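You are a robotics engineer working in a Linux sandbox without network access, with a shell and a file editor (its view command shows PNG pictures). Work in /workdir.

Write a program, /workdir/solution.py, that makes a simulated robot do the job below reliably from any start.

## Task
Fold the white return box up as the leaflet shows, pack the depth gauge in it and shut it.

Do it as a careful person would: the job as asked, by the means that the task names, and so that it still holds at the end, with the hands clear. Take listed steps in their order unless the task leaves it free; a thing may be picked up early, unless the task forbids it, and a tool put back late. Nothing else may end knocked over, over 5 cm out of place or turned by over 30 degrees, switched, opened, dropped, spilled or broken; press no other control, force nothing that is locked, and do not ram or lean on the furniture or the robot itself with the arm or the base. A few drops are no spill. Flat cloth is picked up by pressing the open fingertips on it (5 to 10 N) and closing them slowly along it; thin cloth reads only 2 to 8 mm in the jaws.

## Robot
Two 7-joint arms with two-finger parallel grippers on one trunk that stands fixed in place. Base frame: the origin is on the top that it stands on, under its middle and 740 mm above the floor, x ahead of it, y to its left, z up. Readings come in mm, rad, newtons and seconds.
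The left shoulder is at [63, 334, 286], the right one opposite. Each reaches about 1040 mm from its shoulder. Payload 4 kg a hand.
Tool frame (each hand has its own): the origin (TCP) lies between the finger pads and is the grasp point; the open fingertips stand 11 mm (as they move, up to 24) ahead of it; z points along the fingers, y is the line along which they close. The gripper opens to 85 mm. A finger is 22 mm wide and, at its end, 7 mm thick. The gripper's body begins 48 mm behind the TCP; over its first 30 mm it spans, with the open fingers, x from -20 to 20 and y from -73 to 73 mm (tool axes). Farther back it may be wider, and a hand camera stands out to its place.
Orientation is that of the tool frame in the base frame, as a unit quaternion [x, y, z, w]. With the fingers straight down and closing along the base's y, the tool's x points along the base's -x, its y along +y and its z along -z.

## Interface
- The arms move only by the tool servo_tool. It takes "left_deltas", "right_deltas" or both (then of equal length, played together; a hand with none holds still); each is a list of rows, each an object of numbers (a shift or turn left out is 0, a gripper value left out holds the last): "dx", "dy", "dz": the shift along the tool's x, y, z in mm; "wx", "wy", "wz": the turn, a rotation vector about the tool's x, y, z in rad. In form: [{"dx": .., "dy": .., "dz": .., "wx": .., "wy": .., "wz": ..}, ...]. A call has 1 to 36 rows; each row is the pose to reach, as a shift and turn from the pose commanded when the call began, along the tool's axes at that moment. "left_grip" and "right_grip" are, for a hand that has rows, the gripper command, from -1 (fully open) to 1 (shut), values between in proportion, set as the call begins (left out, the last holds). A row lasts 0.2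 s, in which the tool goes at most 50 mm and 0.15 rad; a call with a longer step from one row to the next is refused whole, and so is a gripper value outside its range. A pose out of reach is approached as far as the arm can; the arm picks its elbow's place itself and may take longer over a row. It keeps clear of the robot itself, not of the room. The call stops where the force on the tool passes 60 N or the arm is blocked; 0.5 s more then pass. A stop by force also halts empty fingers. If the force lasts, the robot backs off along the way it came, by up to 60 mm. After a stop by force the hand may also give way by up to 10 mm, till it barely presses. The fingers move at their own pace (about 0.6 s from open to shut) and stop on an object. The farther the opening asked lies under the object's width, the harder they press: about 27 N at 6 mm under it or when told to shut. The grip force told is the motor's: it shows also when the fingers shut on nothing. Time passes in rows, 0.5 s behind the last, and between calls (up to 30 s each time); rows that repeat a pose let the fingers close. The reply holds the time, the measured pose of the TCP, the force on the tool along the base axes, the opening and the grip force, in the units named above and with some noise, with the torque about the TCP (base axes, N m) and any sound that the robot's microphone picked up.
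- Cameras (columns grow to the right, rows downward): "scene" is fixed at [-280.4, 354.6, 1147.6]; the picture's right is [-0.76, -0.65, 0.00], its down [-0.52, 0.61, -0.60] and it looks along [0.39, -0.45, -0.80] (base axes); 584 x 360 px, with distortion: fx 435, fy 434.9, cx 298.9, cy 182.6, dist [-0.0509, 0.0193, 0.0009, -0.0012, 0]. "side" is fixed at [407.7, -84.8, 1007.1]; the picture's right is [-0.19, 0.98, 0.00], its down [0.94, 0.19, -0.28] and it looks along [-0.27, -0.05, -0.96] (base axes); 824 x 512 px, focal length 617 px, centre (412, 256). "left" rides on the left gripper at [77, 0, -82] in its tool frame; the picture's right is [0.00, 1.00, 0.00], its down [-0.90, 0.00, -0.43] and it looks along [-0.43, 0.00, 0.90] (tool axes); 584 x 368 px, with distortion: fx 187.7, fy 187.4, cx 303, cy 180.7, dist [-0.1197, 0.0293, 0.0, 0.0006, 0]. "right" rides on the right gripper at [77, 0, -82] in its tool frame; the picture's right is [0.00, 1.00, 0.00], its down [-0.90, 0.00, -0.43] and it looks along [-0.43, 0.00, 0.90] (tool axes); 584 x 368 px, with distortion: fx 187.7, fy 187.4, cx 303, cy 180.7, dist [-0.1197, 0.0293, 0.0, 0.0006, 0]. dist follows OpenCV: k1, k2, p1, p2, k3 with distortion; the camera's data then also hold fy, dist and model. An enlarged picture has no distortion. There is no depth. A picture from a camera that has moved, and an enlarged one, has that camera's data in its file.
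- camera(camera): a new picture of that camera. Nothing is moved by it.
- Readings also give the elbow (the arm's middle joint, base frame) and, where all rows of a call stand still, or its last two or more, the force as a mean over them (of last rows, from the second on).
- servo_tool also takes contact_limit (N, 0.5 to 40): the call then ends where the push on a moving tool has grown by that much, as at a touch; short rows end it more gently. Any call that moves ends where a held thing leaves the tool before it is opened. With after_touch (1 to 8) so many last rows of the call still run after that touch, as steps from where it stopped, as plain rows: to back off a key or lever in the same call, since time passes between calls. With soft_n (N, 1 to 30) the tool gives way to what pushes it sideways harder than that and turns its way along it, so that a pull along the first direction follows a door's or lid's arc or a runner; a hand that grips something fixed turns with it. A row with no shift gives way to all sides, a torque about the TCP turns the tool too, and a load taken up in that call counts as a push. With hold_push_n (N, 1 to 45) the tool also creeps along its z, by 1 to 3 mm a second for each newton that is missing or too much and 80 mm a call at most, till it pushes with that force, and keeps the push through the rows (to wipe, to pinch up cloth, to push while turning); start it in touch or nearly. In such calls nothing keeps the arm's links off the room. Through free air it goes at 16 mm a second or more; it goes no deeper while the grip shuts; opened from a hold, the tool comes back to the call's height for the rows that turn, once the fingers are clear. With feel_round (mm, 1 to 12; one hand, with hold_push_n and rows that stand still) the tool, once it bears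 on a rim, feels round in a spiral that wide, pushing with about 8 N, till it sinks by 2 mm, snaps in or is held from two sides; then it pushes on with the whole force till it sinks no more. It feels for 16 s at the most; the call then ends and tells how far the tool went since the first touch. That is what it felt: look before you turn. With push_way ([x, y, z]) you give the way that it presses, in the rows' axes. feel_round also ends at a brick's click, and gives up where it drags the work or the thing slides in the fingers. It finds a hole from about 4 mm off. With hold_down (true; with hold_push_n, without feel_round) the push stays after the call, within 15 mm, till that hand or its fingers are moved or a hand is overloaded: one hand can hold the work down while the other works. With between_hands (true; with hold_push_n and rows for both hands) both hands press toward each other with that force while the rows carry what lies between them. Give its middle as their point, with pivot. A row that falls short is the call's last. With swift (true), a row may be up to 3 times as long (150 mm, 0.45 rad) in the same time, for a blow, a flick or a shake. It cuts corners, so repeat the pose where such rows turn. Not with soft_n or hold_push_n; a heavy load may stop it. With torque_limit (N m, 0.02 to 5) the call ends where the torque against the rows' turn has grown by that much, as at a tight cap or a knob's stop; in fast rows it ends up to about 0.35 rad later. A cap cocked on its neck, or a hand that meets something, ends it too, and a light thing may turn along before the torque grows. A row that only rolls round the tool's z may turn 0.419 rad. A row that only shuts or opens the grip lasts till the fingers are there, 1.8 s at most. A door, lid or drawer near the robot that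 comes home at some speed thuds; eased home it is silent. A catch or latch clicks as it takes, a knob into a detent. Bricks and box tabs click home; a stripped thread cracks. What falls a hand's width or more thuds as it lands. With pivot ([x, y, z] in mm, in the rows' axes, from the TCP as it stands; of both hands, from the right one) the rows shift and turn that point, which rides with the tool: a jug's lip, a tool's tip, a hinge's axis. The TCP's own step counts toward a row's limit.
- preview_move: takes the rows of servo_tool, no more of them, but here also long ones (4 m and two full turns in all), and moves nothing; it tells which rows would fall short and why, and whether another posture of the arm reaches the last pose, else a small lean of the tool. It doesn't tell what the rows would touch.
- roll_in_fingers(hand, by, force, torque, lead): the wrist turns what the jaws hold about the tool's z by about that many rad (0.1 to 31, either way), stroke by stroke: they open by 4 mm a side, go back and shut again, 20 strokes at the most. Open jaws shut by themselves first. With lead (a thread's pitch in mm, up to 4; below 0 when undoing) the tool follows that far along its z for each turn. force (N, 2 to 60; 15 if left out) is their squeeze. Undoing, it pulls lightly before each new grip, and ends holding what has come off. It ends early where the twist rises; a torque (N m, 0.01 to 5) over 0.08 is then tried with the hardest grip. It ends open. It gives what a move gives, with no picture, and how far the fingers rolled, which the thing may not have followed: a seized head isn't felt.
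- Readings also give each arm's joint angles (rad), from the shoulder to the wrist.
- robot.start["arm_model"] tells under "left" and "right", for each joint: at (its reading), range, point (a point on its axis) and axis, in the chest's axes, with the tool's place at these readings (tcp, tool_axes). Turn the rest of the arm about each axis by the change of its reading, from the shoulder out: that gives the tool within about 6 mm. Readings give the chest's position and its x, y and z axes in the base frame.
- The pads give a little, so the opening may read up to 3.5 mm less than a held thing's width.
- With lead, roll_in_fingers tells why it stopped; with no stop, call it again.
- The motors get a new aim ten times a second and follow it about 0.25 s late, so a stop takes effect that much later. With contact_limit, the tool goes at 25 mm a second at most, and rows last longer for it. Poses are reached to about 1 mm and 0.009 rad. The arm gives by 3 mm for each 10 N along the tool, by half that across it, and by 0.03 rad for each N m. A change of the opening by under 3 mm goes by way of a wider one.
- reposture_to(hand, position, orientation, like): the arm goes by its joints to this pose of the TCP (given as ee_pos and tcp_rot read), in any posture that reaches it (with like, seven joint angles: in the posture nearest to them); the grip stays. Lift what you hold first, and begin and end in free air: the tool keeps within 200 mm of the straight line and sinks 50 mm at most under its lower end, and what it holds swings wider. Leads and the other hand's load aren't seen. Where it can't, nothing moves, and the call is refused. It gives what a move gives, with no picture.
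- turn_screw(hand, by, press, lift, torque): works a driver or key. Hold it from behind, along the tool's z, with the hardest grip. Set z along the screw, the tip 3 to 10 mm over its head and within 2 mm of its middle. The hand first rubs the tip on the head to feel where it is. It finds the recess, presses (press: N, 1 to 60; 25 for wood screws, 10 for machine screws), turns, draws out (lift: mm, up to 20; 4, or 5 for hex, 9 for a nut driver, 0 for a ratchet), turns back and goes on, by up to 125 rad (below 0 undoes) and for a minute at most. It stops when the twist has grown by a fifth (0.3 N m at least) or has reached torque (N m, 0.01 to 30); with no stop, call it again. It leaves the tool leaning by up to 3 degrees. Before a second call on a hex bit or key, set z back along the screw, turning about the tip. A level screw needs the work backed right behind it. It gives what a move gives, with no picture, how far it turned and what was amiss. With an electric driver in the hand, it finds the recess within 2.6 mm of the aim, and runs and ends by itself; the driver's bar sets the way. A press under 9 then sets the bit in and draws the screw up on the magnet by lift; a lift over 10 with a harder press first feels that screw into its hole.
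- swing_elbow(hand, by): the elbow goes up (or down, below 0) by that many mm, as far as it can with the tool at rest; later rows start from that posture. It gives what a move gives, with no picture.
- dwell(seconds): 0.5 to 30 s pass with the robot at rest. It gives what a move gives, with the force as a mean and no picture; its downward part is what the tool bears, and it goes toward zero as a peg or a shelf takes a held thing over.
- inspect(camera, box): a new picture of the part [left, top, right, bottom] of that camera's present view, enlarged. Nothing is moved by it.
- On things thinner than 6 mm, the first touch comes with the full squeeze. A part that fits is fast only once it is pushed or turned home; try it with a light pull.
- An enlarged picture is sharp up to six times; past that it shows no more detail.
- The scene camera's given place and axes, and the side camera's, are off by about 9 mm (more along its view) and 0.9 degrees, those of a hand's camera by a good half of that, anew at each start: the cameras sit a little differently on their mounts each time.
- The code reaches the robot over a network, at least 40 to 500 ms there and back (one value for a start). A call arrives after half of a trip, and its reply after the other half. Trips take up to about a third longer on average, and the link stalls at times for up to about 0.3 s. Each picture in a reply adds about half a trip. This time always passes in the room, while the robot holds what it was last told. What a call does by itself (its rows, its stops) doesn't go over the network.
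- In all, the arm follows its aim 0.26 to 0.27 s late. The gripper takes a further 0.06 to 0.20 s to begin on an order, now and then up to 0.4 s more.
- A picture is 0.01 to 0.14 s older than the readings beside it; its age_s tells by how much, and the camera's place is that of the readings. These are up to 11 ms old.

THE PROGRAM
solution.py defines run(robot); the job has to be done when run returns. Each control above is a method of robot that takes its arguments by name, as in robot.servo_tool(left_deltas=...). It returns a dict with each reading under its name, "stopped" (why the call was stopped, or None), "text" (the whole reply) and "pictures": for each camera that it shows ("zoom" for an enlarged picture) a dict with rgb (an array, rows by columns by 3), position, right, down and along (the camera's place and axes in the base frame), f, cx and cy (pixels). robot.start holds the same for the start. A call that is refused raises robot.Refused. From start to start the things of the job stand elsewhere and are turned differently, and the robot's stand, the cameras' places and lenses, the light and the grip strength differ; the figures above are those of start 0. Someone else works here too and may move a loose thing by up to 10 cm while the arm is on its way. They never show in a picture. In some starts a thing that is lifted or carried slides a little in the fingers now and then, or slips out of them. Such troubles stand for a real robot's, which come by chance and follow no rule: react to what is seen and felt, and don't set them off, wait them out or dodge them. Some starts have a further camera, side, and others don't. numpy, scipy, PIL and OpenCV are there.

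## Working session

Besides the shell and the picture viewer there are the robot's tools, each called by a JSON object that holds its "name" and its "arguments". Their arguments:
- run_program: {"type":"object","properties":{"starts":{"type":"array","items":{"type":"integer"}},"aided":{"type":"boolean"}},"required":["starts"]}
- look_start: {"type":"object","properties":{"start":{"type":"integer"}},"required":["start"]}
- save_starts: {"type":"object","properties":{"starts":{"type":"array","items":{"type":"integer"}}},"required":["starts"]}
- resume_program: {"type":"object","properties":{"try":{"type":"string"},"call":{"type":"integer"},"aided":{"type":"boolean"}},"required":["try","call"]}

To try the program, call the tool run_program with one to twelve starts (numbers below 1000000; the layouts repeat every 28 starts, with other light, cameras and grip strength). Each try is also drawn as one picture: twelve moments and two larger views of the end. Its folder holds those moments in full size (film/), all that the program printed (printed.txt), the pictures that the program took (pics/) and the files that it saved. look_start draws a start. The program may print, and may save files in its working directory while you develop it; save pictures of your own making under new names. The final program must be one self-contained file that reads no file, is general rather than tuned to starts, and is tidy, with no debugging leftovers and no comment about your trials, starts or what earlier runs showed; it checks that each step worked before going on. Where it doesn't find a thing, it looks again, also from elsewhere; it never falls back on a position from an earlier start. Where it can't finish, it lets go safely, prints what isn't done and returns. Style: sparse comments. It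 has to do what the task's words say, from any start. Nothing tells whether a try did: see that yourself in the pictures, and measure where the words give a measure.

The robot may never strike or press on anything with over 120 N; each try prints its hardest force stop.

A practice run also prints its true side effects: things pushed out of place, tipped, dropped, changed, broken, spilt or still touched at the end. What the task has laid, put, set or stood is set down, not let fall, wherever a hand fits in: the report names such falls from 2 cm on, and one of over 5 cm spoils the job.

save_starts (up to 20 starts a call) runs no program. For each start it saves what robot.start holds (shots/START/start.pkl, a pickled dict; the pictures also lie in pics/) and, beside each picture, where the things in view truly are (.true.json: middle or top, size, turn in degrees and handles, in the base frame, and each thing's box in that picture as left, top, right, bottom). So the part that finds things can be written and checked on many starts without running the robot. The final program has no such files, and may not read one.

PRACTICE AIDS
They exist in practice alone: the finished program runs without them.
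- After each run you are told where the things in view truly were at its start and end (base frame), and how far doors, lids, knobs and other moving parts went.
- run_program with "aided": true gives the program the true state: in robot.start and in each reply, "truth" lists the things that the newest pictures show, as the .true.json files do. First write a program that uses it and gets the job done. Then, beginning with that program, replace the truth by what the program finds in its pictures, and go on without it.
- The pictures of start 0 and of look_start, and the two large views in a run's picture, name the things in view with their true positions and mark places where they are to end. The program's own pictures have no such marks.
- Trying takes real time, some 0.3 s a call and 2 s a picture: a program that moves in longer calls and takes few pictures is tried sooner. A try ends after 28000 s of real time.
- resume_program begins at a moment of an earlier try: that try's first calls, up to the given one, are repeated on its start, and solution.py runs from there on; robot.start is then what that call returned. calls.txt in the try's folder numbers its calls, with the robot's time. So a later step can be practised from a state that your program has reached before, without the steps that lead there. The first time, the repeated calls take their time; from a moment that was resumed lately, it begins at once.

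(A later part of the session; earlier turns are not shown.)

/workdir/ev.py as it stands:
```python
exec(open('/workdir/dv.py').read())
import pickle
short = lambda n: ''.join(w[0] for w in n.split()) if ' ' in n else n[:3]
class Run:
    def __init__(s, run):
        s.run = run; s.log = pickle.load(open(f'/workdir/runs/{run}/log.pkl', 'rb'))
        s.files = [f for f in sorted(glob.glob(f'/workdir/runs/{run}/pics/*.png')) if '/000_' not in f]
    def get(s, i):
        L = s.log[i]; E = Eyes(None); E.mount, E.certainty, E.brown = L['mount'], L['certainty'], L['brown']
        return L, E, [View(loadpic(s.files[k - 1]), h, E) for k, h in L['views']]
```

```bash
cd /workdir && cat src/f_job.py
```

```text
# ---------------------------------------------------------------- the job

class Job:
    def __init__(self, robot):
        self.robot, self.arms = robot, Arms(robot)
        self.eyes = Eyes(self.arms)
        self.card = self.eyes.card
        self.place = self.gauge = self.planner = self.views = None
        self.folds, self.packed, self.calibrated = {}, False, False

    # ---- moving in the box frame

    def at(self, pose):
        return place_pose(self.place, pose)

    def local(self, h):
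        return box_pose(self.place, self.arms.aim[h])

    def angle(self, hinge):
        return self.folds.get(hinge, 0)

    def rim(self):
        return self.card.outline(self.place, self.folds)

    def push(self, h):
        return rot_z(self.place[2]).T @ self.arms.force(h)

    def go(self, h, poses, opening=None, **options):
        self.go_both({h: poses}, grip=None if opening is None else {h: opening}, **options)

    def go_both(self, paths, **options):
        self.arms.move({h: [*map(self.at, poses)] for h, poses in paths.items()}, **options)

    def lower(self, h, pose):
        """Come down on the pose from above, slowly at the end."""
        start, near = self.local(h), raised(pose, 30)
        self.go(h, [above(pose, max(start[0][2], near[0][2])), near])
        self.go(h, [pose], step=8, hold=2)
        self.arms.settle(h)

    def press(self, h, pose, force):
        self.lower(h, raised(pose, 9))
        self.go(h, [raised(pose, -6)], step=4, hold=2)
        push = self.push(h)
        if push[2] < 2:
            raise Setback('the hand found nothing to press on')
        self.go(h, [(raised(pose, -6)[0] + 0.35 * (push - vec(0, 0, force)), pose[1])], step=4, hold=2)

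    def travel(self, goals, grip=None, then=None):
        arms = self.arms
        arms.opening.update(grip or {})
        for attempt in range(3):
            try:
                for leg in self.planner.routes(goals, then or {}):
                    arms.move(leg, hold=2)
                    arms.settle(*leg)
                    for h in leg:
                        arms.lift_elbow(h)
            except Setback:
                for h in HANDS:
                    arms.lift_elbow(h)
            twisted = attempt < 2 and any(map(arms.twisted, HANDS))
            there = all(norm(arms.aim[h][0] - p) + 100 * norm(rot_log(arms.aim[h][1].T @ R)) < 25 for h, (p, R) in goals.items())
            clear = attempt or all(arms.apart({h: stacked(poses), OTHER[h]: arms.aim[OTHER[h]]}).min() > 0 for h, poses in (then or {}).items())
            if there and clear and not twisted:
                return
            if attempt or twisted:
                self.home()
        raise Setback('the hands could not get there')

    def home(self):
        """Bring both arms up to their plain postures."""
        arms = self.arms
        for z, reach in ((315, 900), (380, 480)):
            ups = {}
            for h, (p, R) in arms.aim.items():
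                S = arms.shoulder[h]
                ups[h] = [(vec(*(S + (p - S) * min(1, reach / norm((p - S)[:2])))[:2], max(z, p[2])), R)]
            with suppress(Setback):
                arms.move(ups)
        for h in 2 * sorted(HANDS, key=lambda h: -OUTWARD[h] * arms.aim[h][0][1]):
            spot = vec(410, 220 * OUTWARD[h], 390)
            with suppress(Setback):
                if norm(arms.aim[h][0] - spot) > 10:
                    arms.straighten(h, (spot, tool(0)))

    def rise(self):
        """Low hands go up together, so that they cannot hook on each other."""
        for _ in range(3):
            low = {h: pose for h, pose in self.arms.aim.items() if pose[0][2] < HOVER - 30}
            if not low:
                return
            lift = HOVER - min(p[2] for p, _ in low.values())
            with suppress(Setback):
                self.arms.move({h: [raised(pose, lift)] for h, pose in low.items()}, step=30, hold=2)
                self.arms.settle(*low)

    # ---- looking

    def survey(self):
        """Raise the hands, then find the table, the blank and the gauge."""
        arms, views = self.arms, []
        self.home()
        for x, heading in ((410, 0), (290, -90), (350, 70), (330, -40)):
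            arms.move({h: arms.swing(h, arms.aim[h], (vec(x, 220 * k, 390), tool(heading * k)), 8) for h, k in OUTWARD.items()}, hold=2)
            arms.settle(*HANDS)
            views += [self.eyes.look(h) for h in HANDS]
            if len(views) < 4:
                continue
            everything = views + [self.eyes.look('scene')]
            place, score = self.eyes.search(views, vec(350, 0, 0), {}, 450, range(0, 360, 5), cell=6)
            self.gauge, likeness = find_gauge(everything, (300, 0), 760, 4, range(0, 360, 12))
            if score > 0.3 and likeness > 0.65:
                self.place = self.eyes.refine(views, place, {}, learn=True).place
                covered = np.r_[self.card.shadow(self.place, {}), ground(self.gauge, (48, 48), 8).reshape(-1, 3)]
                self.planner = Planner(arms, self.card, Table(everything, covered, arms.feet))
                return
        raise GiveUp('the blank and the gauge were not both found')

    def viewpoints(self, h, target, z=HOVER):
        """Poses above the target with room for the hand, in the order of their roll."""
        out = bearing(target[:2] - self.arms.shoulder[h][:2])
        poses = [(vec(*target[:2], z), tool(out + roll)) for roll in range(-140, 141, 20)]
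        return [p for p in poses if self.planner.room(h, p) > 5]

    def calibrate(self):
        """Views of the flat blank with the wrists rolled far round tell how the cameras sit on the hands."""
        views = []
        for h in HANDS:
            poses = self.viewpoints(h, self.at((vec(0, 30, 0), np.eye(3)))[0])
            for k in sorted({0, len(poses) // 2, len(poses) - 1}) if poses else ():
                self.travel({h: poses[k]}, {h: 85})
                views.append(self.eyes.look(h))
        if self.eyes.bare(views, self.place, self.folds) < 0.06:
            self.place = self.eyes.refine(views, self.place, self.folds, learn=True).place
            self.calibrated = True

    def sight(self, usual, finished, half, turns):
        """Fit the box to new pictures from both hands, if it shows clearly in them."""
        self.views = [self.eyes.look(h) for h in HANDS]
        fit = self.eyes.locate(self.views, self.place, self.folds, usual, finished, half, turns)
        clear = fit.count >= 40 and fit.share > 0.18 and self.eyes.bare(self.views, fit.place, fit.folds) < 0.1
        if clear:
            self.place, self.folds = fit.place, fit.folds
        return clear

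    def glance(self):
        """Follow small shifts of the box while the hands are at it."""
        if not self.sight({}, True, 40, range(-15, 16, 3)) and self.eyes.bare(self.views, self.place, self.folds) > 0.15:
            raise Setback('the box is not where it was')

    def look(self, usual=None, finished=True):
        """Find the box and the gauge again, and measure the hinges whose usual angles are given."""
        nearer = sorted(HANDS, key=lambda h: norm(self.arms.shoulder[h][:2] - self.place[:2]))
        for retry in range(5):
            poses = self.viewpoints(nearer[retry % 2], self.place, 300) if retry > 1 else []
            if poses:
                self.travel({nearer[retry % 2]: poses[len(poses) * (retry - 1) // 4]})
            if self.sight(usual or {}, finished, *((250, range(-180, 180, 4)) if retry else (130, range(-42, 43, 3)))):
                break
        else:
            raise GiveUp('the box was lost from sight')
        if not self.packed:
            self.spot_gauge(self.views, 180)

    # ---- the gauge

    def gauge_near(self, points, gap):
        return not self.packed and norm(points[..., :2] - self.gauge[:2]).min() < 53 + gap

    def spot_gauge(self, views, half):
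        gauge, likeness = find_gauge(views, self.gauge, half, 3 if half < 250 else 4, range(0, 360, 10))
        if likeness > 0.7:
            self.gauge = gauge
        return likeness > 0.7

    def pick_gauge(self, h, place, lean):
        """Come down over the gauge in stages, looking at each, and grip it by its long sides; gives the grasp's place."""
        arms = self.arms
        for z, half in ((HOVER, 200), (110, 80)):
            arms.move({h: [gauge_pose(place, z, lean)]}, hold=2)
            arms.settle(h)
            view, before = self.eyes.look(h), self.gauge
            rough, likeness = find_gauge([view], before, half, 3, range(0, 360, 10))
            if likeness < 0.6:
                self.rise()
                self.seek_gauge()
                raise Setback('the gauge was not where it had been')
            self.gauge = find_gauge([view], rough, 76, 1, rough[2] + np.arange(-8, 9, 2))[0]
            shift = vec(*(self.gauge - before)[:2], wrap(self.gauge[2] - before[2]))
            if norm(shift[:2]) > 30 or abs(shift[2]) > 20:
                raise Setback('the gauge has been moved')
            place = place + shift
        grasp = gauge_pose(place, GRASP_Z, lean)
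        arms.move({h: [raised(grasp, 30)]}, step=15, hold=1)
        arms.move({h: [grasp]}, step=5, hold=1, contact_limit=8)
        arms.move({h: [grasp]}, grip={h: 42}, hold=4)
        return place

    def carry_gauge(self, ends, boxed=False):
        """Take the gauge to one of the ends; where that fails, it is set down at the last clear spot on the way."""
        arms, box = self.arms, self.place
        h, lean, track = self.planner.carry(self.gauge, self.rim(), ends)
        pose = lambda row, z=None: gauge_pose(row, z or row[3], lean)
        self.travel({h: pose(track[0], HOVER)}, {h: 80}, then={h: [*map(pose, track), pose(track[-1], HOVER)]})
        track[0, :3] = self.pick_gauge(h, track[0, :3], lean)
        twist = self.gauge[2] - track[0, 2]
        clear = [k for k, row in enumerate(track[:-1]) if not k or row[3] == CARRY_Z and self.planner.table.inside(row) > 50]
        stops = sorted({*clear[::10], clear[-1], len(track) - 1})

        def bear(poses, step):
            if not self.holds_gauge(h):
                raise Setback('the gauge is not in the fingers')
            try:
                arms.move({h: poses}, step=step, turn=.1, hold=2, laden=True)
            finally:
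                self.gauge = vec(*arms.aim[h][0][:2], twist + bearing(arms.aim[h][1][:, 0]))

        back, rest_z = [], GRASP_Z
        try:
            bear([pose(track[0])], 10)
            for a, b in zip(stops, stops[1:]):
                back = track[a:b + 1]
                if boxed and b == stops[-1]:
                    self.glance()
                    end = self.at(box_pose(box, pose(track[b])))[0]
                    track[a:, :3] += np.linspace(0, 3, b + 1 - a).clip(0, 1)[:, None] * vec(*(end - track[b, :3])[:2], wrap(self.place[2] - box[2]))
                bear([*map(pose, track[a + 1:b + 1])], 25)
            back, rest_z = [], GRASP_Z + CARD * boxed
        finally:
            if len(back) and self.holds_gauge(h):
                try:
                    bear([*map(pose, back[norm(back[:, :2] - self.gauge[:2]).argmin()::-1])], 25)
                except Setback:
                    self.rise()
                    with suppress(Setback):
                        arms.straighten(h, pose(back[0], HOVER))
                    self.gauge = vec(*back[0, :2], twist + back[0, 2])
            self.set_down(h, rest_z + abs(lean) / 7)

    def holds_gauge(self, h):
        return abs(self.arms.gap(h) - GAUGE[1]) < 6

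    def set_down(self, h, z):
        """Open the hand, having lowered what it still holds until that touches."""
        arms = self.arms
        if self.holds_gauge(h):
            with suppress(Setback):
                arms.move({h: [raised(arms.aim[h], z - arms.aim[h][0][2])]}, step=4, hold=1, contact_limit=8)
        arms.move({h: [arms.aim[h]]}, grip={h: 66}, hold=3)
        self.rise()

    def seek_gauge(self):
        for h, shift in itertools.product(HANDS, (0, 1, 2)):
            poses = self.viewpoints(h, self.gauge + (self.place - self.gauge) * shift / 2, 300)
            if poses:
                self.travel({h: poses[len(poses) * (shift + 1) // 4]}, {h: 85})
                if self.spot_gauge([self.eyes.look(h)], 500):
                    return
        raise GiveUp('the gauge was lost from sight')

    # ---- the box

    def slide(self, places):
        """Move the box one straight stretch along these places."""
        h, handle, line = self.planner.hop(self.place, self.folds, places)
        opening = 36 if walls(self.folds) else 85
        before, change, swept = self.place, line[-1] - line[0], [place_pose(p, handle) for p in line]
        self.travel({h: above(self.at(handle), HOVER)}, {h: opening}, then={h: swept + [above(swept[-1], HOVER)]})
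        self.look()
        if norm(self.place - before) > 20 or self.gauge_near(place_points(line, self.card.outline(vec(0, 0, 0), self.folds)), 0):
            return
        try:
            if walls(self.folds):
                self.lower(h, handle)
                self.go(h, [handle], 0, hold=3)
            else:
                self.press(h, handle, 18)
            held, line = self.local(h), self.place + np.linspace(0, 1, 16)[:, None] * change
            self.arms.move({h: [place_pose(p, held) for p in line[1:]]}, step=16, turn=.1, hold=2)
            self.place = line[-1]
        finally:
            self.arms.move({h: [self.arms.aim[h]]}, grip={h: opening}, hold=2)
            self.rise()
        self.look()

    def arrange(self, steps):
        """Get the box to where both hands can do the first step, with the gauge out of the way."""
        step, goal, hops = steps[0], None, 0
        for _ in range(16):
            for later in steps if goal is None else ():
                later.adapt(self)
            room, choice = self.planner.step_room(self.place[None], step)
            h, stance = step.choices[choice[0]]
            there = goal is not None and norm(wrap(self.planner.grid[goal] - self.place) * (1, 1, 3)) < 8
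            stay = room[0] > (12 if hops else 4) or there or hops > 3 and room[0] > 0 or not step.movable
            if stay:
                places = self.place[None]
            else:
                goal = goal or self.planner.goal(self.place, steps)
                places = np.r_[[self.place], self.planner.box_course(self.place, self.folds, goal)]
            needed = np.r_[self.card.outline(vec(0, 0, 0), self.folds), [p for p, _ in stance.work + stance.hold]]
            if not (stay and isinstance(step, Pack)) and self.gauge_near(place_points(places, needed), 25):
                self.carry_gauge(self.planner.parking(self.gauge, places))
                self.look()
                goal = None if isinstance(step, Pack) else goal
            elif not stay:
                self.slide(places[1:])
                hops += 1
            elif not self.calibrated and not any(self.folds.values()):
                self.calibrate()
                self.look()
            else:
                return h, stance
        raise Setback('the box could not be brought to a good place')

    def prepare(self, steps):
        """Bring the hands over the box and hold it down; gives the working hand and its way to work."""
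        step = steps[0]
        h, stance = self.arrange(steps)
        g = OTHER[h]
        if stance.hold:
            before = self.place
            self.travel({h: above(self.at(stance.work[0]), HOVER), g: above(self.at(stance.hold[0]), HOVER)}, {h: step.opening, g: 0})
            self.look()
            if norm(wrap(self.place - before)) > 12:
                raise Setback('the box has been moved')
        if step.force:
            self.press(g, stance.hold[0], step.force)
            self.glance()
        return h, stance.way

    def reorder(self, steps):
        """Of a left step and its right twin, take first the one that suits the box's place."""
        if len(steps) > 1 and steps[0].name.replace('left', 'right') == steps[1].name:
            left, right = (self.planner.step_room(self.place[None], step)[0][0] for step in steps[:2])
            if left < min(right, 12):
                before, steps[:2] = steps[0].before, steps[1::-1]
                chain(steps, before)

    def do(self, steps):
        step = steps[0]
        for _ in range(6):
            begun = finished = False
            try:
                h, way = self.prepare(steps)
                begun = True
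                step.act(self, h, way)
                finished = True
            except Setback as why:
                print(f'{step.name}: {why}')
            self.let_go()
            if begun:
                self.folds.update({hinge: step.before.get(hinge, 0) for hinge in step.usual})
            self.look(step.usual if begun else None, finished)
            if begun and step.done(self):
                self.folds.update(step.usual)
                return
        raise GiveUp(f'{step.name} did not work')

    def let_go(self):
        for h in HANDS:
            if 2 < self.arms.gap(h) < 30:
                self.arms.move({h: [self.arms.aim[h]]}, grip={h: 36}, hold=3)
        self.rise()


def run(robot):
    job, steps = Job(robot), leaflet()
    try:
        job.survey()
        while steps:
            job.reorder(steps)
            job.do(steps)
            steps.pop(0)
        print('The box is folded, packed and shut.')
    except (GiveUp, Setback, robot.Refused) as why:
        job.let_go()
        print(f'Stopped: {why}. Not done: {", ".join(step.name for step in steps)}.')
```

```bash
cd /workdir && cat src/d_plan.py src/z_debug.py; cat mb.py
```

```text
# ---------------------------------------------------------------- planning

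HOVER, GRASP_Z, CARRY_Z, OVER_WALL_Z = 215, 22, 34, 71


def walls(folds):
    """The points of standing walls that a hand can pinch, with the hand's heading."""
    sides = [(84 * sx, 0, 90) for sx, side in SIDES.items() if folds.get(f'{side} side', 0) > 59]
    return [(x, -58, 0) for x in (0, -35, 35) if folds.get('front', 0) > 75] + sides


def handles(folds):
    """Poses that slide the box, by a wall or else by pressing on a panel, and the least radius that they can turn it on."""
    panels = (0, 0, 0, 150), (0, 0, 90, 150), (0, 157, 0, 140), (0, 157, 90, 140), (101, 0, 0, 60), (-101, 0, 0, 60), (0, -126, 90, 80), (0, 229, 90, 60)
    return ([(finger((x, y, 14), heading + k), 0) for x, y, heading in walls(folds) for k in (0, 180)] or
            [(tip_at((x, y, CARD), tool(heading + k), (0, 0, finger_reach(85))), radius) for x, y, heading, radius in panels for k in (0, 180)])


def gauge_pose(place, z, lean):
    """The hand on the gauge at (x, y, heading), leaning along its length."""
    return vec(*place[:2], z + abs(lean) / 7), rot_z(place[2]) @ tool(0, (lean, 0))


def penalty(room):
    return np.clip(15 - room, 0, None) / 2 + 4 * np.clip(-room, 0, 20)


def nearest(grid, place):
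    offset = grid - place
    return np.unravel_index((norm(offset[..., :2]) + 2 * abs(wrap(offset[..., 2]))).argmin(), grid.shape[:3])


def distances(toll, start):
    """What it costs to get from the start to each cell of a grid over x, y and turn."""
    far, strides = np.full(toll.shape, np.inf), norm(ground((0, 0), (1, 1), 1)[:, :, None] + np.outer((-1, 0, 1), (0, 0, 1)))
    far[start] = 0
    for _ in range(max(toll.shape) + 15):
        around = np.pad(np.pad(far, ((0, 0), (0, 0), (1, 1)), 'wrap'), ((1, 1), (1, 1), (0, 0)), 'edge')
        far = np.minimum(far, ndimage.grey_erosion(around, structure=-strides)[1:-1, 1:-1, 1:-1] + toll)
    return far


def course(grid, far, goal):
    cells = [goal]
    while True:
        near = [(i, j, k % far.shape[2]) for i, j, k in np.array(cells[0]) + list(itertools.product((0, -1, 1), repeat=3))
                if 0 <= i < far.shape[0] and 0 <= j < far.shape[1]]
        at = min(near, key=lambda n: far[n])
        if not 0 < far[at] < far[cells[0]]:
            return np.array([grid[n] for n in cells])
        cells.insert(0, at)


class Stance:
    """One way to do a step: poses in the box frame that the working and the holding hand must reach."""

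    def __init__(self, work, hold, way=None):
        self.work, self.hold, self.way = work, hold, way


class Planner:
    """Chooses where the box lies for each step, how it gets there, and how the hands travel."""
    AMPLE = 30

    def __init__(self, arms, card, table):
        self.arms, self.card, self.table, self.tolls = arms, card, table, {}
        self.grid = np.stack(np.meshgrid(np.arange(80., 661, 20), np.arange(-560., 561, 20), np.arange(0., 360, 10),
                                         indexing='ij'), -1)

    def room(self, h, pose):
        centres, radii = self.arms.balls(h, *pose)
        return np.minimum(self.arms.ease(h, *pose, centres, radii), (self.table.clearance(centres[..., :12, :]) - radii[:12]).min(-1))

    def work_room(self, h, pose):
        """The room, or less where the hand has fallen short before."""
        hand = self.arms.balls(h, *pose)[0][..., :9, :2]
        return np.min([self.room(h, pose)] + [norm(hand - spot).max(-1) - 25 for spot in self.arms.barred[h]], 0)

    def box_room(self, places, folds):
        borne = place_points(places, vec((70, -50, 0), (-70, -50, 0), (50, 90, 0), (-50, 90, 0)))
        room = np.minimum(self.table.inside(borne).min(-1), self.AMPLE)
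        live = room > -20
        points = place_points(places[live], self.card.outline(vec(0, 0, 0), folds))
        feet = norm(points[..., None, :2] - self.arms.feet).min(-1) - FOOT - 3
        feet = np.where(points[..., 2] > 2 * CARD, feet, np.maximum(feet + 15, 15 + feet / 10))
        room[live] = np.minimum(room[live], np.minimum(feet, self.table.clearance(points) - 5).min(-1))
        return room

    def step_room(self, places, step, least=-40):
        """The best margin that the step has at each place, and the index of the choice that gives it."""
        base = np.minimum(self.box_room(places, step.before), self.box_room(places, step.after))
        base = np.minimum(np.minimum(base, step.margin(places)), self.table.inside(place_points(places, step.borne)).min(-1))
        if step.sequel:
            base = np.minimum(base, self.step_room(places, step.sequel, least)[0])
        best, choice = np.full(len(places), float(least)), np.zeros(len(places), int)
        for index, (h, stance) in enumerate(step.choices):
            room, g = base - 0.3 * index, OTHER[h]
            tests = [{g: p} for p in stance.hold] + [{h: p} for p in stance.work]
            tests += [{k: above(p[0], HOVER)} for k, p in ((h, stance.work), (g, stance.hold)) if p]
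            tests += [{h: a, g: b} for a, b in zip(stance.work, stance.hold + stance.hold[-1:] * len(stance.work))]
            tests += [{h: above(stance.work[0], HOVER), g: above(b, z)} for b in stance.hold[:1] for z in (0, HOVER)]
            tests += [{h: raised(stance.work[-1], 180), g: raised(b, 180)} for b in stance.hold[-1:]]
            for test in tests:
                live = room > best
                poses = {k: place_pose(places[live], p) for k, p in test.items()}
                margin = self.arms.apart(poses, skip=8) if len(poses) == 2 else self.work_room(*poses.popitem())
                room[live] = np.minimum(room[live], margin)
            choice[room > best] = index
            best = np.maximum(best, room)
        return best, choice

    def handle_room(self, h, places, handle, radius):
        pose = place_pose(places, handle)
        room = np.minimum(self.work_room(h, pose), self.room(h, place_pose(places, above(handle, HOVER))) + 5)
        return np.minimum(room, self.table.inside(pose[0]) - 55) if radius else room

    def toll(self, folds):
        """How awkward it is to slide the box through each place of the grid."""
        key = (*(folds.get(n, 0) > 30 for n in ('left front ear', 'flap', 'back')), *walls(folds))
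        if key not in self.tolls:
            room = self.box_room(self.grid, folds)
            places, reach = self.grid[room > -20], np.full(np.sum(room > -20), -60.)
            for (handle, radius), h in itertools.product(handles(folds), HANDS):
                live = reach < 15
                reach[live] = np.maximum(reach[live], self.handle_room(h, places[live], handle, radius))
            room[room > -20] = np.minimum(room[room > -20], reach)
            self.tolls[key] = penalty(room)
        return self.tolls[key]

    def goal(self, place, steps):
        """The grid's index of a place that suits the first step, and as many of the next as may be."""
        toll = self.toll(steps[0].before)
        far = distances(toll, nearest(self.grid, place))
        cells = np.random.default_rng(0).permutation(np.flatnonzero(toll < 7))
        for count in (4000, 30000):
            cells_tried = cells[:count]
            places = self.grid.reshape(-1, 3)[cells_tried]
            room = self.step_room(places, steps[0], -15)[0]
            if np.sum(room > 18) >= 10:
                break
        worth = 3 * np.minimum(room, 18) + 0.3 * room - 0.4 * far.flat[cells_tried]
        for step in steps[1:]:
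            live = room > 8
            room[live] = np.minimum(room[live], self.step_room(places[live], step, 8)[0])
            worth += 8 * np.clip((room - 8) / 12, 0, 1)
        return np.unravel_index(cells_tried[worth.argmax()], far.shape)

    def box_course(self, place, folds, goal):
        return course(self.grid, distances(self.toll(folds), nearest(self.grid, place)), goal)

    def hop(self, place, folds, places):
        """The longest straight slide along the places that one hand can make: hand, handle and line."""
        options = []
        for k, goal in enumerate(places):
            change = vec(*(goal - place)[:2], wrap(goal[2] - place[2]))
            line = place + np.linspace(0, 1, 16)[:, None] * change
            if k and (norm(change[:2]) > 230 or abs(change[2]) > 130):
                break
            loss = min(self.box_room(np.r_[[place], places[:k + 1]], folds).min(), 10) - self.box_room(line, folds).min()
            for (handle, radius), h in itertools.product(handles(folds), HANDS):
                room = self.handle_room(h, line, handle, radius).min()
                slip = radius * np.radians(abs(change[2])) - norm(np.diff(place_pose(line, handle)[0], axis=0)).sum()
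                options.append((k + 2 * min(room, 5) + min(room, 40) / 50 - 2 * max(0, loss - 4) - max(0, slip) / 4, h, handle, line))
        return max(options, key=lambda o: o[0])[1:]

    def grasps(self, h, gauge, rim):
        """The ways to take the gauge, as (room, flip, lean)."""
        for flip, lean in itertools.product((0, 180), (0, 15, -15, 30, -30)):
            poses = stacked([gauge_pose(gauge + (0, 0, flip), z, lean) for z in (GRASP_Z, HOVER)])
            yield min(self.work_room(h, poses).min(), self.off_card(h, poses, rim)), flip, lean

    def off_card(self, h, poses, rim):
        centres, radii = self.arms.balls(h, *poses)
        return (norm(centres[:, 1:7, None] - rim) - radii[1:7, None]).min()

    def takers(self, gauge, rim):
        room = {h: max(self.grasps(h, gauge, rim))[0] for h in HANDS}
        return [h for h in HANDS if room[h] >= min(10, max(room.values()))]

    def carry(self, gauge, rim, ends):
        """A low way for the gauge to the best of the ends (x, y, heading): the hand, its lean, and (x, y, heading, z) along it."""
        spots, options = ground((250, 0), (500, 800), 20, CARRY_Z)[:, :, None], []
        gap = lambda points, others: norm(points[..., None, :2] - others[:, :2]).min(-1, initial=1e3)
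        free = np.minimum(gap(spots, rim[rim[:, 2] > 47]) - 100, gap(spots, self.arms.feet) - FOOT - 60)
        near_wall = lambda points: gap(points, rim[rim[:, 2] > 8]) < 80
        risk = 4 * (self.table.inside(spots) < 25) + near_wall(spots)
        for h in HANDS:
            S, grasps = self.arms.shoulder[h], list(self.grasps(h, gauge, rim))
            far = distances(risk + penalty(np.minimum(free, self.room(h, (spots, rot_z(bearing(spots - S)) @ tool(0))))), nearest(spots, gauge))
            for rank, end in enumerate(ends):
                cell = nearest(spots, end)
                track = np.r_[[gauge], course(spots, far, cell)[:-1], [end]]
                heights = np.where(near_wall(track), OVER_WALL_Z, CARRY_Z)
                for room, flip, lean in sorted(grasps, key=lambda g: abs(g[2]) / 4 - min(g[0], 25))[:5]:
                    headings = vec(gauge[2] + flip, end[2])
                    rolls = wrap(headings - bearing(track[[0, -1]] - S))
                    track[:, 2] = bearing(track - S) + np.interp(range(len(track)), (0, max(1, len(track) - 6)), rolls)
                    poses = stacked([gauge_pose(p, z, lean) for p, z in zip(track, heights)] + [gauge_pose(end, HOVER, lean)])
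                    room = min(25, room, self.work_room(h, poses).min(), self.off_card(h, poses, rim) + 10)
                    cost = far[cell] / 6 + abs(rolls[1] - rolls[0]) / 60 + rank / 10 + abs(lean) / 5
                    options.append((room + min(room, 0) - cost, h, lean, np.c_[track, heights]))
        return max(options, key=lambda o: o[0])[1:]

    def parking(self, gauge, places):
        """Places for the gauge well away from these places of the box."""
        spots = ground((250, 0), (350, 700), 50, GRASP_Z).reshape(-1, 3)
        room = np.min([norm(spots[:, None, :2] - places[:, :2]).min(1) - 330, self.table.inside(spots) - 50,
                       self.table.clearance(spots) - 110, norm(spots[:, None, :2] - self.arms.feet).min(1) - FOOT - 110], 0)
        reach = np.max([self.room(h, (spots, rot_z(bearing(spots - S)) @ tool(0))) for h, S in self.arms.shoulder.items()], 0)
        room = np.minimum(np.minimum(room, 3 * reach), 40)
        spots = sorted(spots[room > room.max() - 20], key=lambda spot: norm(spot[:2] - gauge[:2]))
        return [vec(*spot[:2], heading) for spot in spots[::1 + len(spots) // 12] for heading in (-90, 0, 90)]

    def aside(self, h, others):
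        """A pose for the hand, clear of the other hand's poses."""
        S, options = self.arms.shoulder[h], []
        for r, a, z in itertools.product((320, 420), range(-105, 106, 15), (HOVER + 30, 360)):
            pose = vec(*(S[:2] + r * vec(*cs(a))), z), tool(a)
            room = min(2 * self.room(h, pose), self.arms.apart({h: (pose[0][None], pose[1][None]), OTHER[h]: others}).min(), 70)
            options.append((room - 0.03 * norm(pose[0] - self.arms.aim[h][0]), pose))
        return max(options, key=lambda o: o[0])[1]

    def routes(self, goals, then):
        """Moves that bring the hands to their goals; then holds poses that one of them takes afterwards."""
        def route(h, start, goal, height):
            start = above(start, height)
            arcs = [[start, *self.arms.swing(h, start, above(goal, height), 14, bulge), goal] for bulge in (0, 60, -60, 120)]
            return max(arcs, key=lambda arc: min(self.room(h, stacked(arc[2:-2])).min(), 10))

        plans = [[goals]] + [[{h: goals[h]}, {g: goals[g]}] for h, g in itertools.permutations(goals, 2)]
        for h, g in ((h, OTHER[h]) for h in goals):
            swept = stacked(route(h, self.arms.aim[h], goals[h], HOVER) + then.get(h, []))
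            plans.append([{g: self.aside(g, swept)}, {h: goals[h]}] + [{g: goals[g]} for _ in {g} & set(goals)])
        options = []
        for plan, height in itertools.product(plans, (HOVER, 280, 345)):
            now, legs, cost = dict(self.arms.aim), [], len(plan) + height / 100
            for leg in plan:
                legs.append({h: route(h, now[h], goal, height) for h, goal in leg.items()})
                poses = {h: stacked(legs[-1].get(h, [now[h]])) for h in HANDS}
                for room in (self.arms.apart(poses) - 10, *(self.room(h, poses[h]) for h in leg)):
                    toll = penalty(room)
                    cost += toll.max() - max(toll[0], toll[-1]) + toll.mean() / len(plan)
                now.update(leg)
            for h, later in then.items():
                cost += 2 * penalty(self.arms.apart({h: stacked(later), OTHER[h]: now[OTHER[h]]}).min() - 20)
            options.append((cost, legs))
        return min(options, key=lambda o: o[0])[1]


# ---- development only
import time, pickle, traceback
np.set_printoptions(precision=1, suppress=True, linewidth=220)
NAMES = {'front wall': 'front', 'wall top': 'top', 'inner wall': 'inner', 'back wall': 'back', 'lid flap': 'flap', 'left lid wing': 'left wing', 'right lid wing': 'right wing'}
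TRUTH, LOG, COUNT, MOVES, CALL0 = {}, [], [0], [], 0
short = lambda n: ''.join(w[0] for w in n.split()) if ' ' in n else n[:3]
STEPS = leaflet()
I = lambda v: ','.join('%.0f' % x for x in v)
def _wrap(cls, name):
    def deco(f):
        old = getattr(cls, name); setattr(cls, name, lambda self, *a, **k: f(old, self, *a, **k))
    return deco
@_wrap(Arms, 'note')
def _(old, self, r):
    t = r.get('truth')
    for x in (t['things'] if isinstance(t, dict) else t or []):
        n = x['name'].replace('white return box', '').strip(); TRUTH[NAMES.get(n, n)] = dict(x, t=self.state['time'])
    MOVES.append(dict({k: v for k, v in r.items() if k not in ('pictures', 'truth', 'text')}, by=[f.name for f in traceback.extract_stack()[:-1] if f.name not in ('_', '<lambda>', 'move', 'go', 'go_both')][-4:]))
    if r.get('heard'): print('   heard', r['heard'])
    if r.get('stopped'): print('   stop', r['stopped'][11:90].split('; the comm')[0], *[I(vec(*r[h + '_contact_force'])) for h in HANDS], *MOVES[-1]['by'][-2:])
    if 'out of reach' in r.get('text', ''): print('   REACH', [l[:260] for l in r['text'].split('\n') if 'out of reach' in l])
    return old(self, r)
@_wrap(Eyes, 'look')
def _(old, self, h):
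    v = old(self, h); COUNT[0] += 1; v.index = COUNT[0]; return v
def true_state():
    if '' not in TRUTH: return None, {}
    return vec(*TRUTH['']['centre'][:2], TRUTH['']['yaw']), {k: v['now'] for k, v in TRUTH.items() if 'now' in v}
@_wrap(Job, 'sight')
def _(old, self, usual, finished, half, turns):
    before = self.place.copy(), dict(self.folds); near = half < 100
    ok = old(self, usual, finished, half, turns); tp, tf = true_state(); views = self.views
    LOG.append(dict(views=[(v.index, v.hand) for v in views], before=before, usual=usual, finished=finished, half=half, turns=turns, near=near, ok=ok, place=self.place, folds=dict(self.folds), truth=(tp, tf), gauge=TRUTH.get('depth gauge'),
                    mount=dict(self.eyes.mount), certainty=self.eyes.certainty, brown=dict(self.eyes.brown), time=self.arms.state['time'], poses={h: self.arms.pose(h) for h in HANDS}, gaps={h: self.arms.gap(h) for h in HANDS}))
    pickle.dump(LOG, open('log.pkl', 'wb')); pickle.dump(MOVES, open('moves.pkl', 'wb'))
    if tp is None:
        if usual or not ok: print('  L%d' % (len(LOG) - 1), '' if ok else 'FAILED', *['%s %.0f' % (short(n), self.angle(n)) for n in usual if usual[n] > 0])
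        return ok
    e = wrap(self.place - tp); bad = ['%s %.0f/%.0f' % (short(n), self.angle(n), a) for n, a in tf.items() if abs(self.angle(n) - a) > 14 or usual.get(n, 0) > 0]
    if usual or not ok or abs(e).max() > 2.2 or bad: print('  L%d%s' % (len(LOG) - 1, 'n' * near), '' if ok else 'FAILED', e if abs(e).max() > 1.5 else '', *bad, 'tilt %d' % TRUTH['']['tilt'] if TRUTH['']['tilt'] else '')
    if CHEAT:
        self.folds.update({n: a for n, a in tf.items() if abs(self.angle(n) - a) > 6})
        if abs(e).max() > 2.5: self.place = tp
        return True
    return ok
@_wrap(Job, 'arrange')
def _(old, self, steps):
    h, st = old(self, steps); r, k = self.planner.step_room(self.place[None], steps[0])
    print('%d %s t%.0f %s %s%d r%.0f' % (len(STEPS) - len(steps), steps[0].name.upper().replace('CREASE OF THE ', ''), self.arms.state['time'], I(self.place), h[0], k[0], r[0])); return h, st
@_wrap(Job, 'slide')
def _(old, self, course):
    a = self.place; old(self, course); SLID.append(1); print('  >', I(self.place), 'off', I(wrap(self.place - HOP[0][-1])) if norm(wrap(self.place - HOP[0][-1])) > 6 else '')
    if len(SLID) > 32: raise GiveUp('dev abort')
SLID, HOP = [], [0]
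@_wrap(Planner, 'hop')
def _(old, self, *a):
    r = old(self, *a); HOP[0] = r[2]; return r
@_wrap(Job, 'carry_gauge')
def _(old, self, e, **k):
    a = self.gauge; old(self, e, **k); print('  gauge', I(a), '->', I(self.gauge))
@_wrap(Job, 'calibrate')
def _(old, self):
    old(self)
    if not self.calibrated: print('  not calibrated')
@_wrap(Job, 'prepare')
def _(old, self, steps):
    TRIES.append(steps[0].name)
    if TRIES.count(steps[0].name) > 4 or len(TRIES) - len(set(TRIES)) > 8 or self.arms.state['time'] > 2000: raise GiveUp('dev abort')
    return old(self, steps)
TRIES = []
@_wrap(Arms, 'lift_elbow')
def _(old, self, h):
    d = lambda: norm(self.balls(h, *self.pose(h))[0][12] - self.state[h + '_elbow'])
    a, t = d(), self.state['time']; old(self, h)
    if d() > 45: print('   elbow', h[0], '%.0f -> %.0f %.1fs' % (a, d(), self.state['time'] - t))
    ELB.append((a, d(), self.state['time'] - t))
ELB = []
@_wrap(Job, 'do')
def _(old, self, steps):
    pickle.dump(dict(LOG[-1] if LOG else {}, table=self.planner.table.__dict__, gauge_place=self.gauge, call=CALL0 + len(MOVES), place=self.place, folds=self.folds, start={k: self.robot.start[k] for k in ('arm_model', 'chest position')}), open('state_%02d.pkl' % (len(STEPS) - len(steps)), 'wb'))
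    old(self, steps)
ORIGIN = [None]
@_wrap(Job, 'go_both')
def _(old, self, *a, **k):
    try: old(self, *a, **k)
    finally:
        if TRUTH and TRIES and TRIES[-1] in ('wings', 'flap and lid', 'lid off the table', 'back wall') and 'slide' not in [f.name for f in traceback.extract_stack()] and 'lower' not in [f.name for f in traceback.extract_stack()] and 'press' not in [f.name for f in traceback.extract_stack()]:
            self.arms.note(self.robot.camera(camera='scene')); COUNT[0] += 1
            tp, tf = true_state(); out = []
            for g in HANDS:
                p, R = box_pose(tp, self.arms.pose(g)); out.append('%s %s o%.0f F %s' % (g[0], I(p + R[:, 2] * finger_reach(self.arms.gap(g))), self.arms.gap(g), I(self.push(g))))
            print(TRIES[-1][:5], len(TRIES), 'p%d' % COUNT[0], *out, '|', I(box_pose(self.place, (tp * vec(1, 1, 0), np.eye(3)))[0][:2]), I([wrap(tp[2] - self.place[2])]), *['%s %.0f' % (short(n), tf[n]) for n in (('front', 'top', 'inner', 'left front ear', 'right front ear') if TRIES[-1] == 'inner wall' else ('back', 'lid', 'flap', 'left wing', 'right wing')) + ('left side', 'right side')], file=open('probe.txt', 'a'))
_run = run
def run(robot):
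    global PREBEND; t = time.time(); PREBEND = int(abs(robot.start['left_ee_pos'][0]) * 10) % 2 == 1; print('prebend', PREBEND)
    try: _run(robot)
    except Exception: print(traceback.format_exc()[-900:])
    pickle.dump(MOVES, open('moves.pkl', 'wb'))
    e = np.array([x for x in ELB if x[2] > 0] or [(0, 0, 0)]); print('real %.0f cpu %.0f elbows %d' % (time.time() - t, time.process_time(), len(e)), e.mean(0))
CHEAT = True
"""python3 mb.py RUN LOOK_A LOOK_B: the moves between two looks, fingertips in the true box frame of look A."""
exec(open('/workdir/ev.py').read())
run, a, b = sys.argv[1], int(sys.argv[2]), int(sys.argv[3]); r = Run(run); M = pickle.load(open(f'runs/{run}/moves.pkl', 'rb'))
tp = r.log[a]['truth'][0]; tp = r.log[a]['place'] if tp is None else tp; B = rot_z(tp[2]).T; I = lambda v: ','.join('%.0f' % x for x in v); last = {}
for i, m in enumerate(M):
    if 'left_ee_pos' in m and r.log[a]['time'] < m['time'] <= r.log[b]['time']:
        out = []
        for h in HANDS:
            R = Rotation.from_quat(m[h + '_tcp_rot']).as_matrix(); o = m[h + '_opening']
            tip = B @ (vec(*m[h + '_ee_pos']) + R[:, 2] * finger_reach(o) - tp * vec(1, 1, 0))
            out.append('%s %s o%.0f F %s' % (h[0], I(tip), o, I(B @ vec(*m.get(h + '_mean force', m[h + '_contact_force'])))))
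        print(i + 1, m['by'][-1], ' | '.join(out), (m['stopped'] or '')[11:60], m.get('heard') or '')
for L in r.log[a:b + 1]:
    if L['truth'][0] is not None: print(I(box_pose(tp, (L['truth'][0] * vec(1, 1, 0), np.eye(3)))[0][:2]), I([wrap(L['truth'][0][2] - tp[2])]), {short(n): round(v) for n, v in L['truth'][1].items() if n in ('back', 'lid', 'flap', 'left wing', 'right wing', 'front', 'top', 'inner')})
```

```bash
cd /workdir && ls runs/075_start8 runs/075_start8/pics | head -30; cat runs/075_start8/probe.txt | cut -c1-200 | tail -40
```

```text
runs/075_start8:
calls.txt
film
film.png
log.pkl
moves.pkl
pics
printed.txt
solution.py
state_00.pkl
state_01.pkl
state_02.pkl
state_03.pkl
state_04.pkl

runs/075_start8/pics:
000_left.json
000_left.png
000_right.json
000_right.png
000_scene.json
000_scene.png
000_side.json
000_side.png
008_left.json
008_left.png
009_right.json
009_right.png
012_left.json
012_left.pngcat: runs/075_start8/probe.txt: No such file or directory
```

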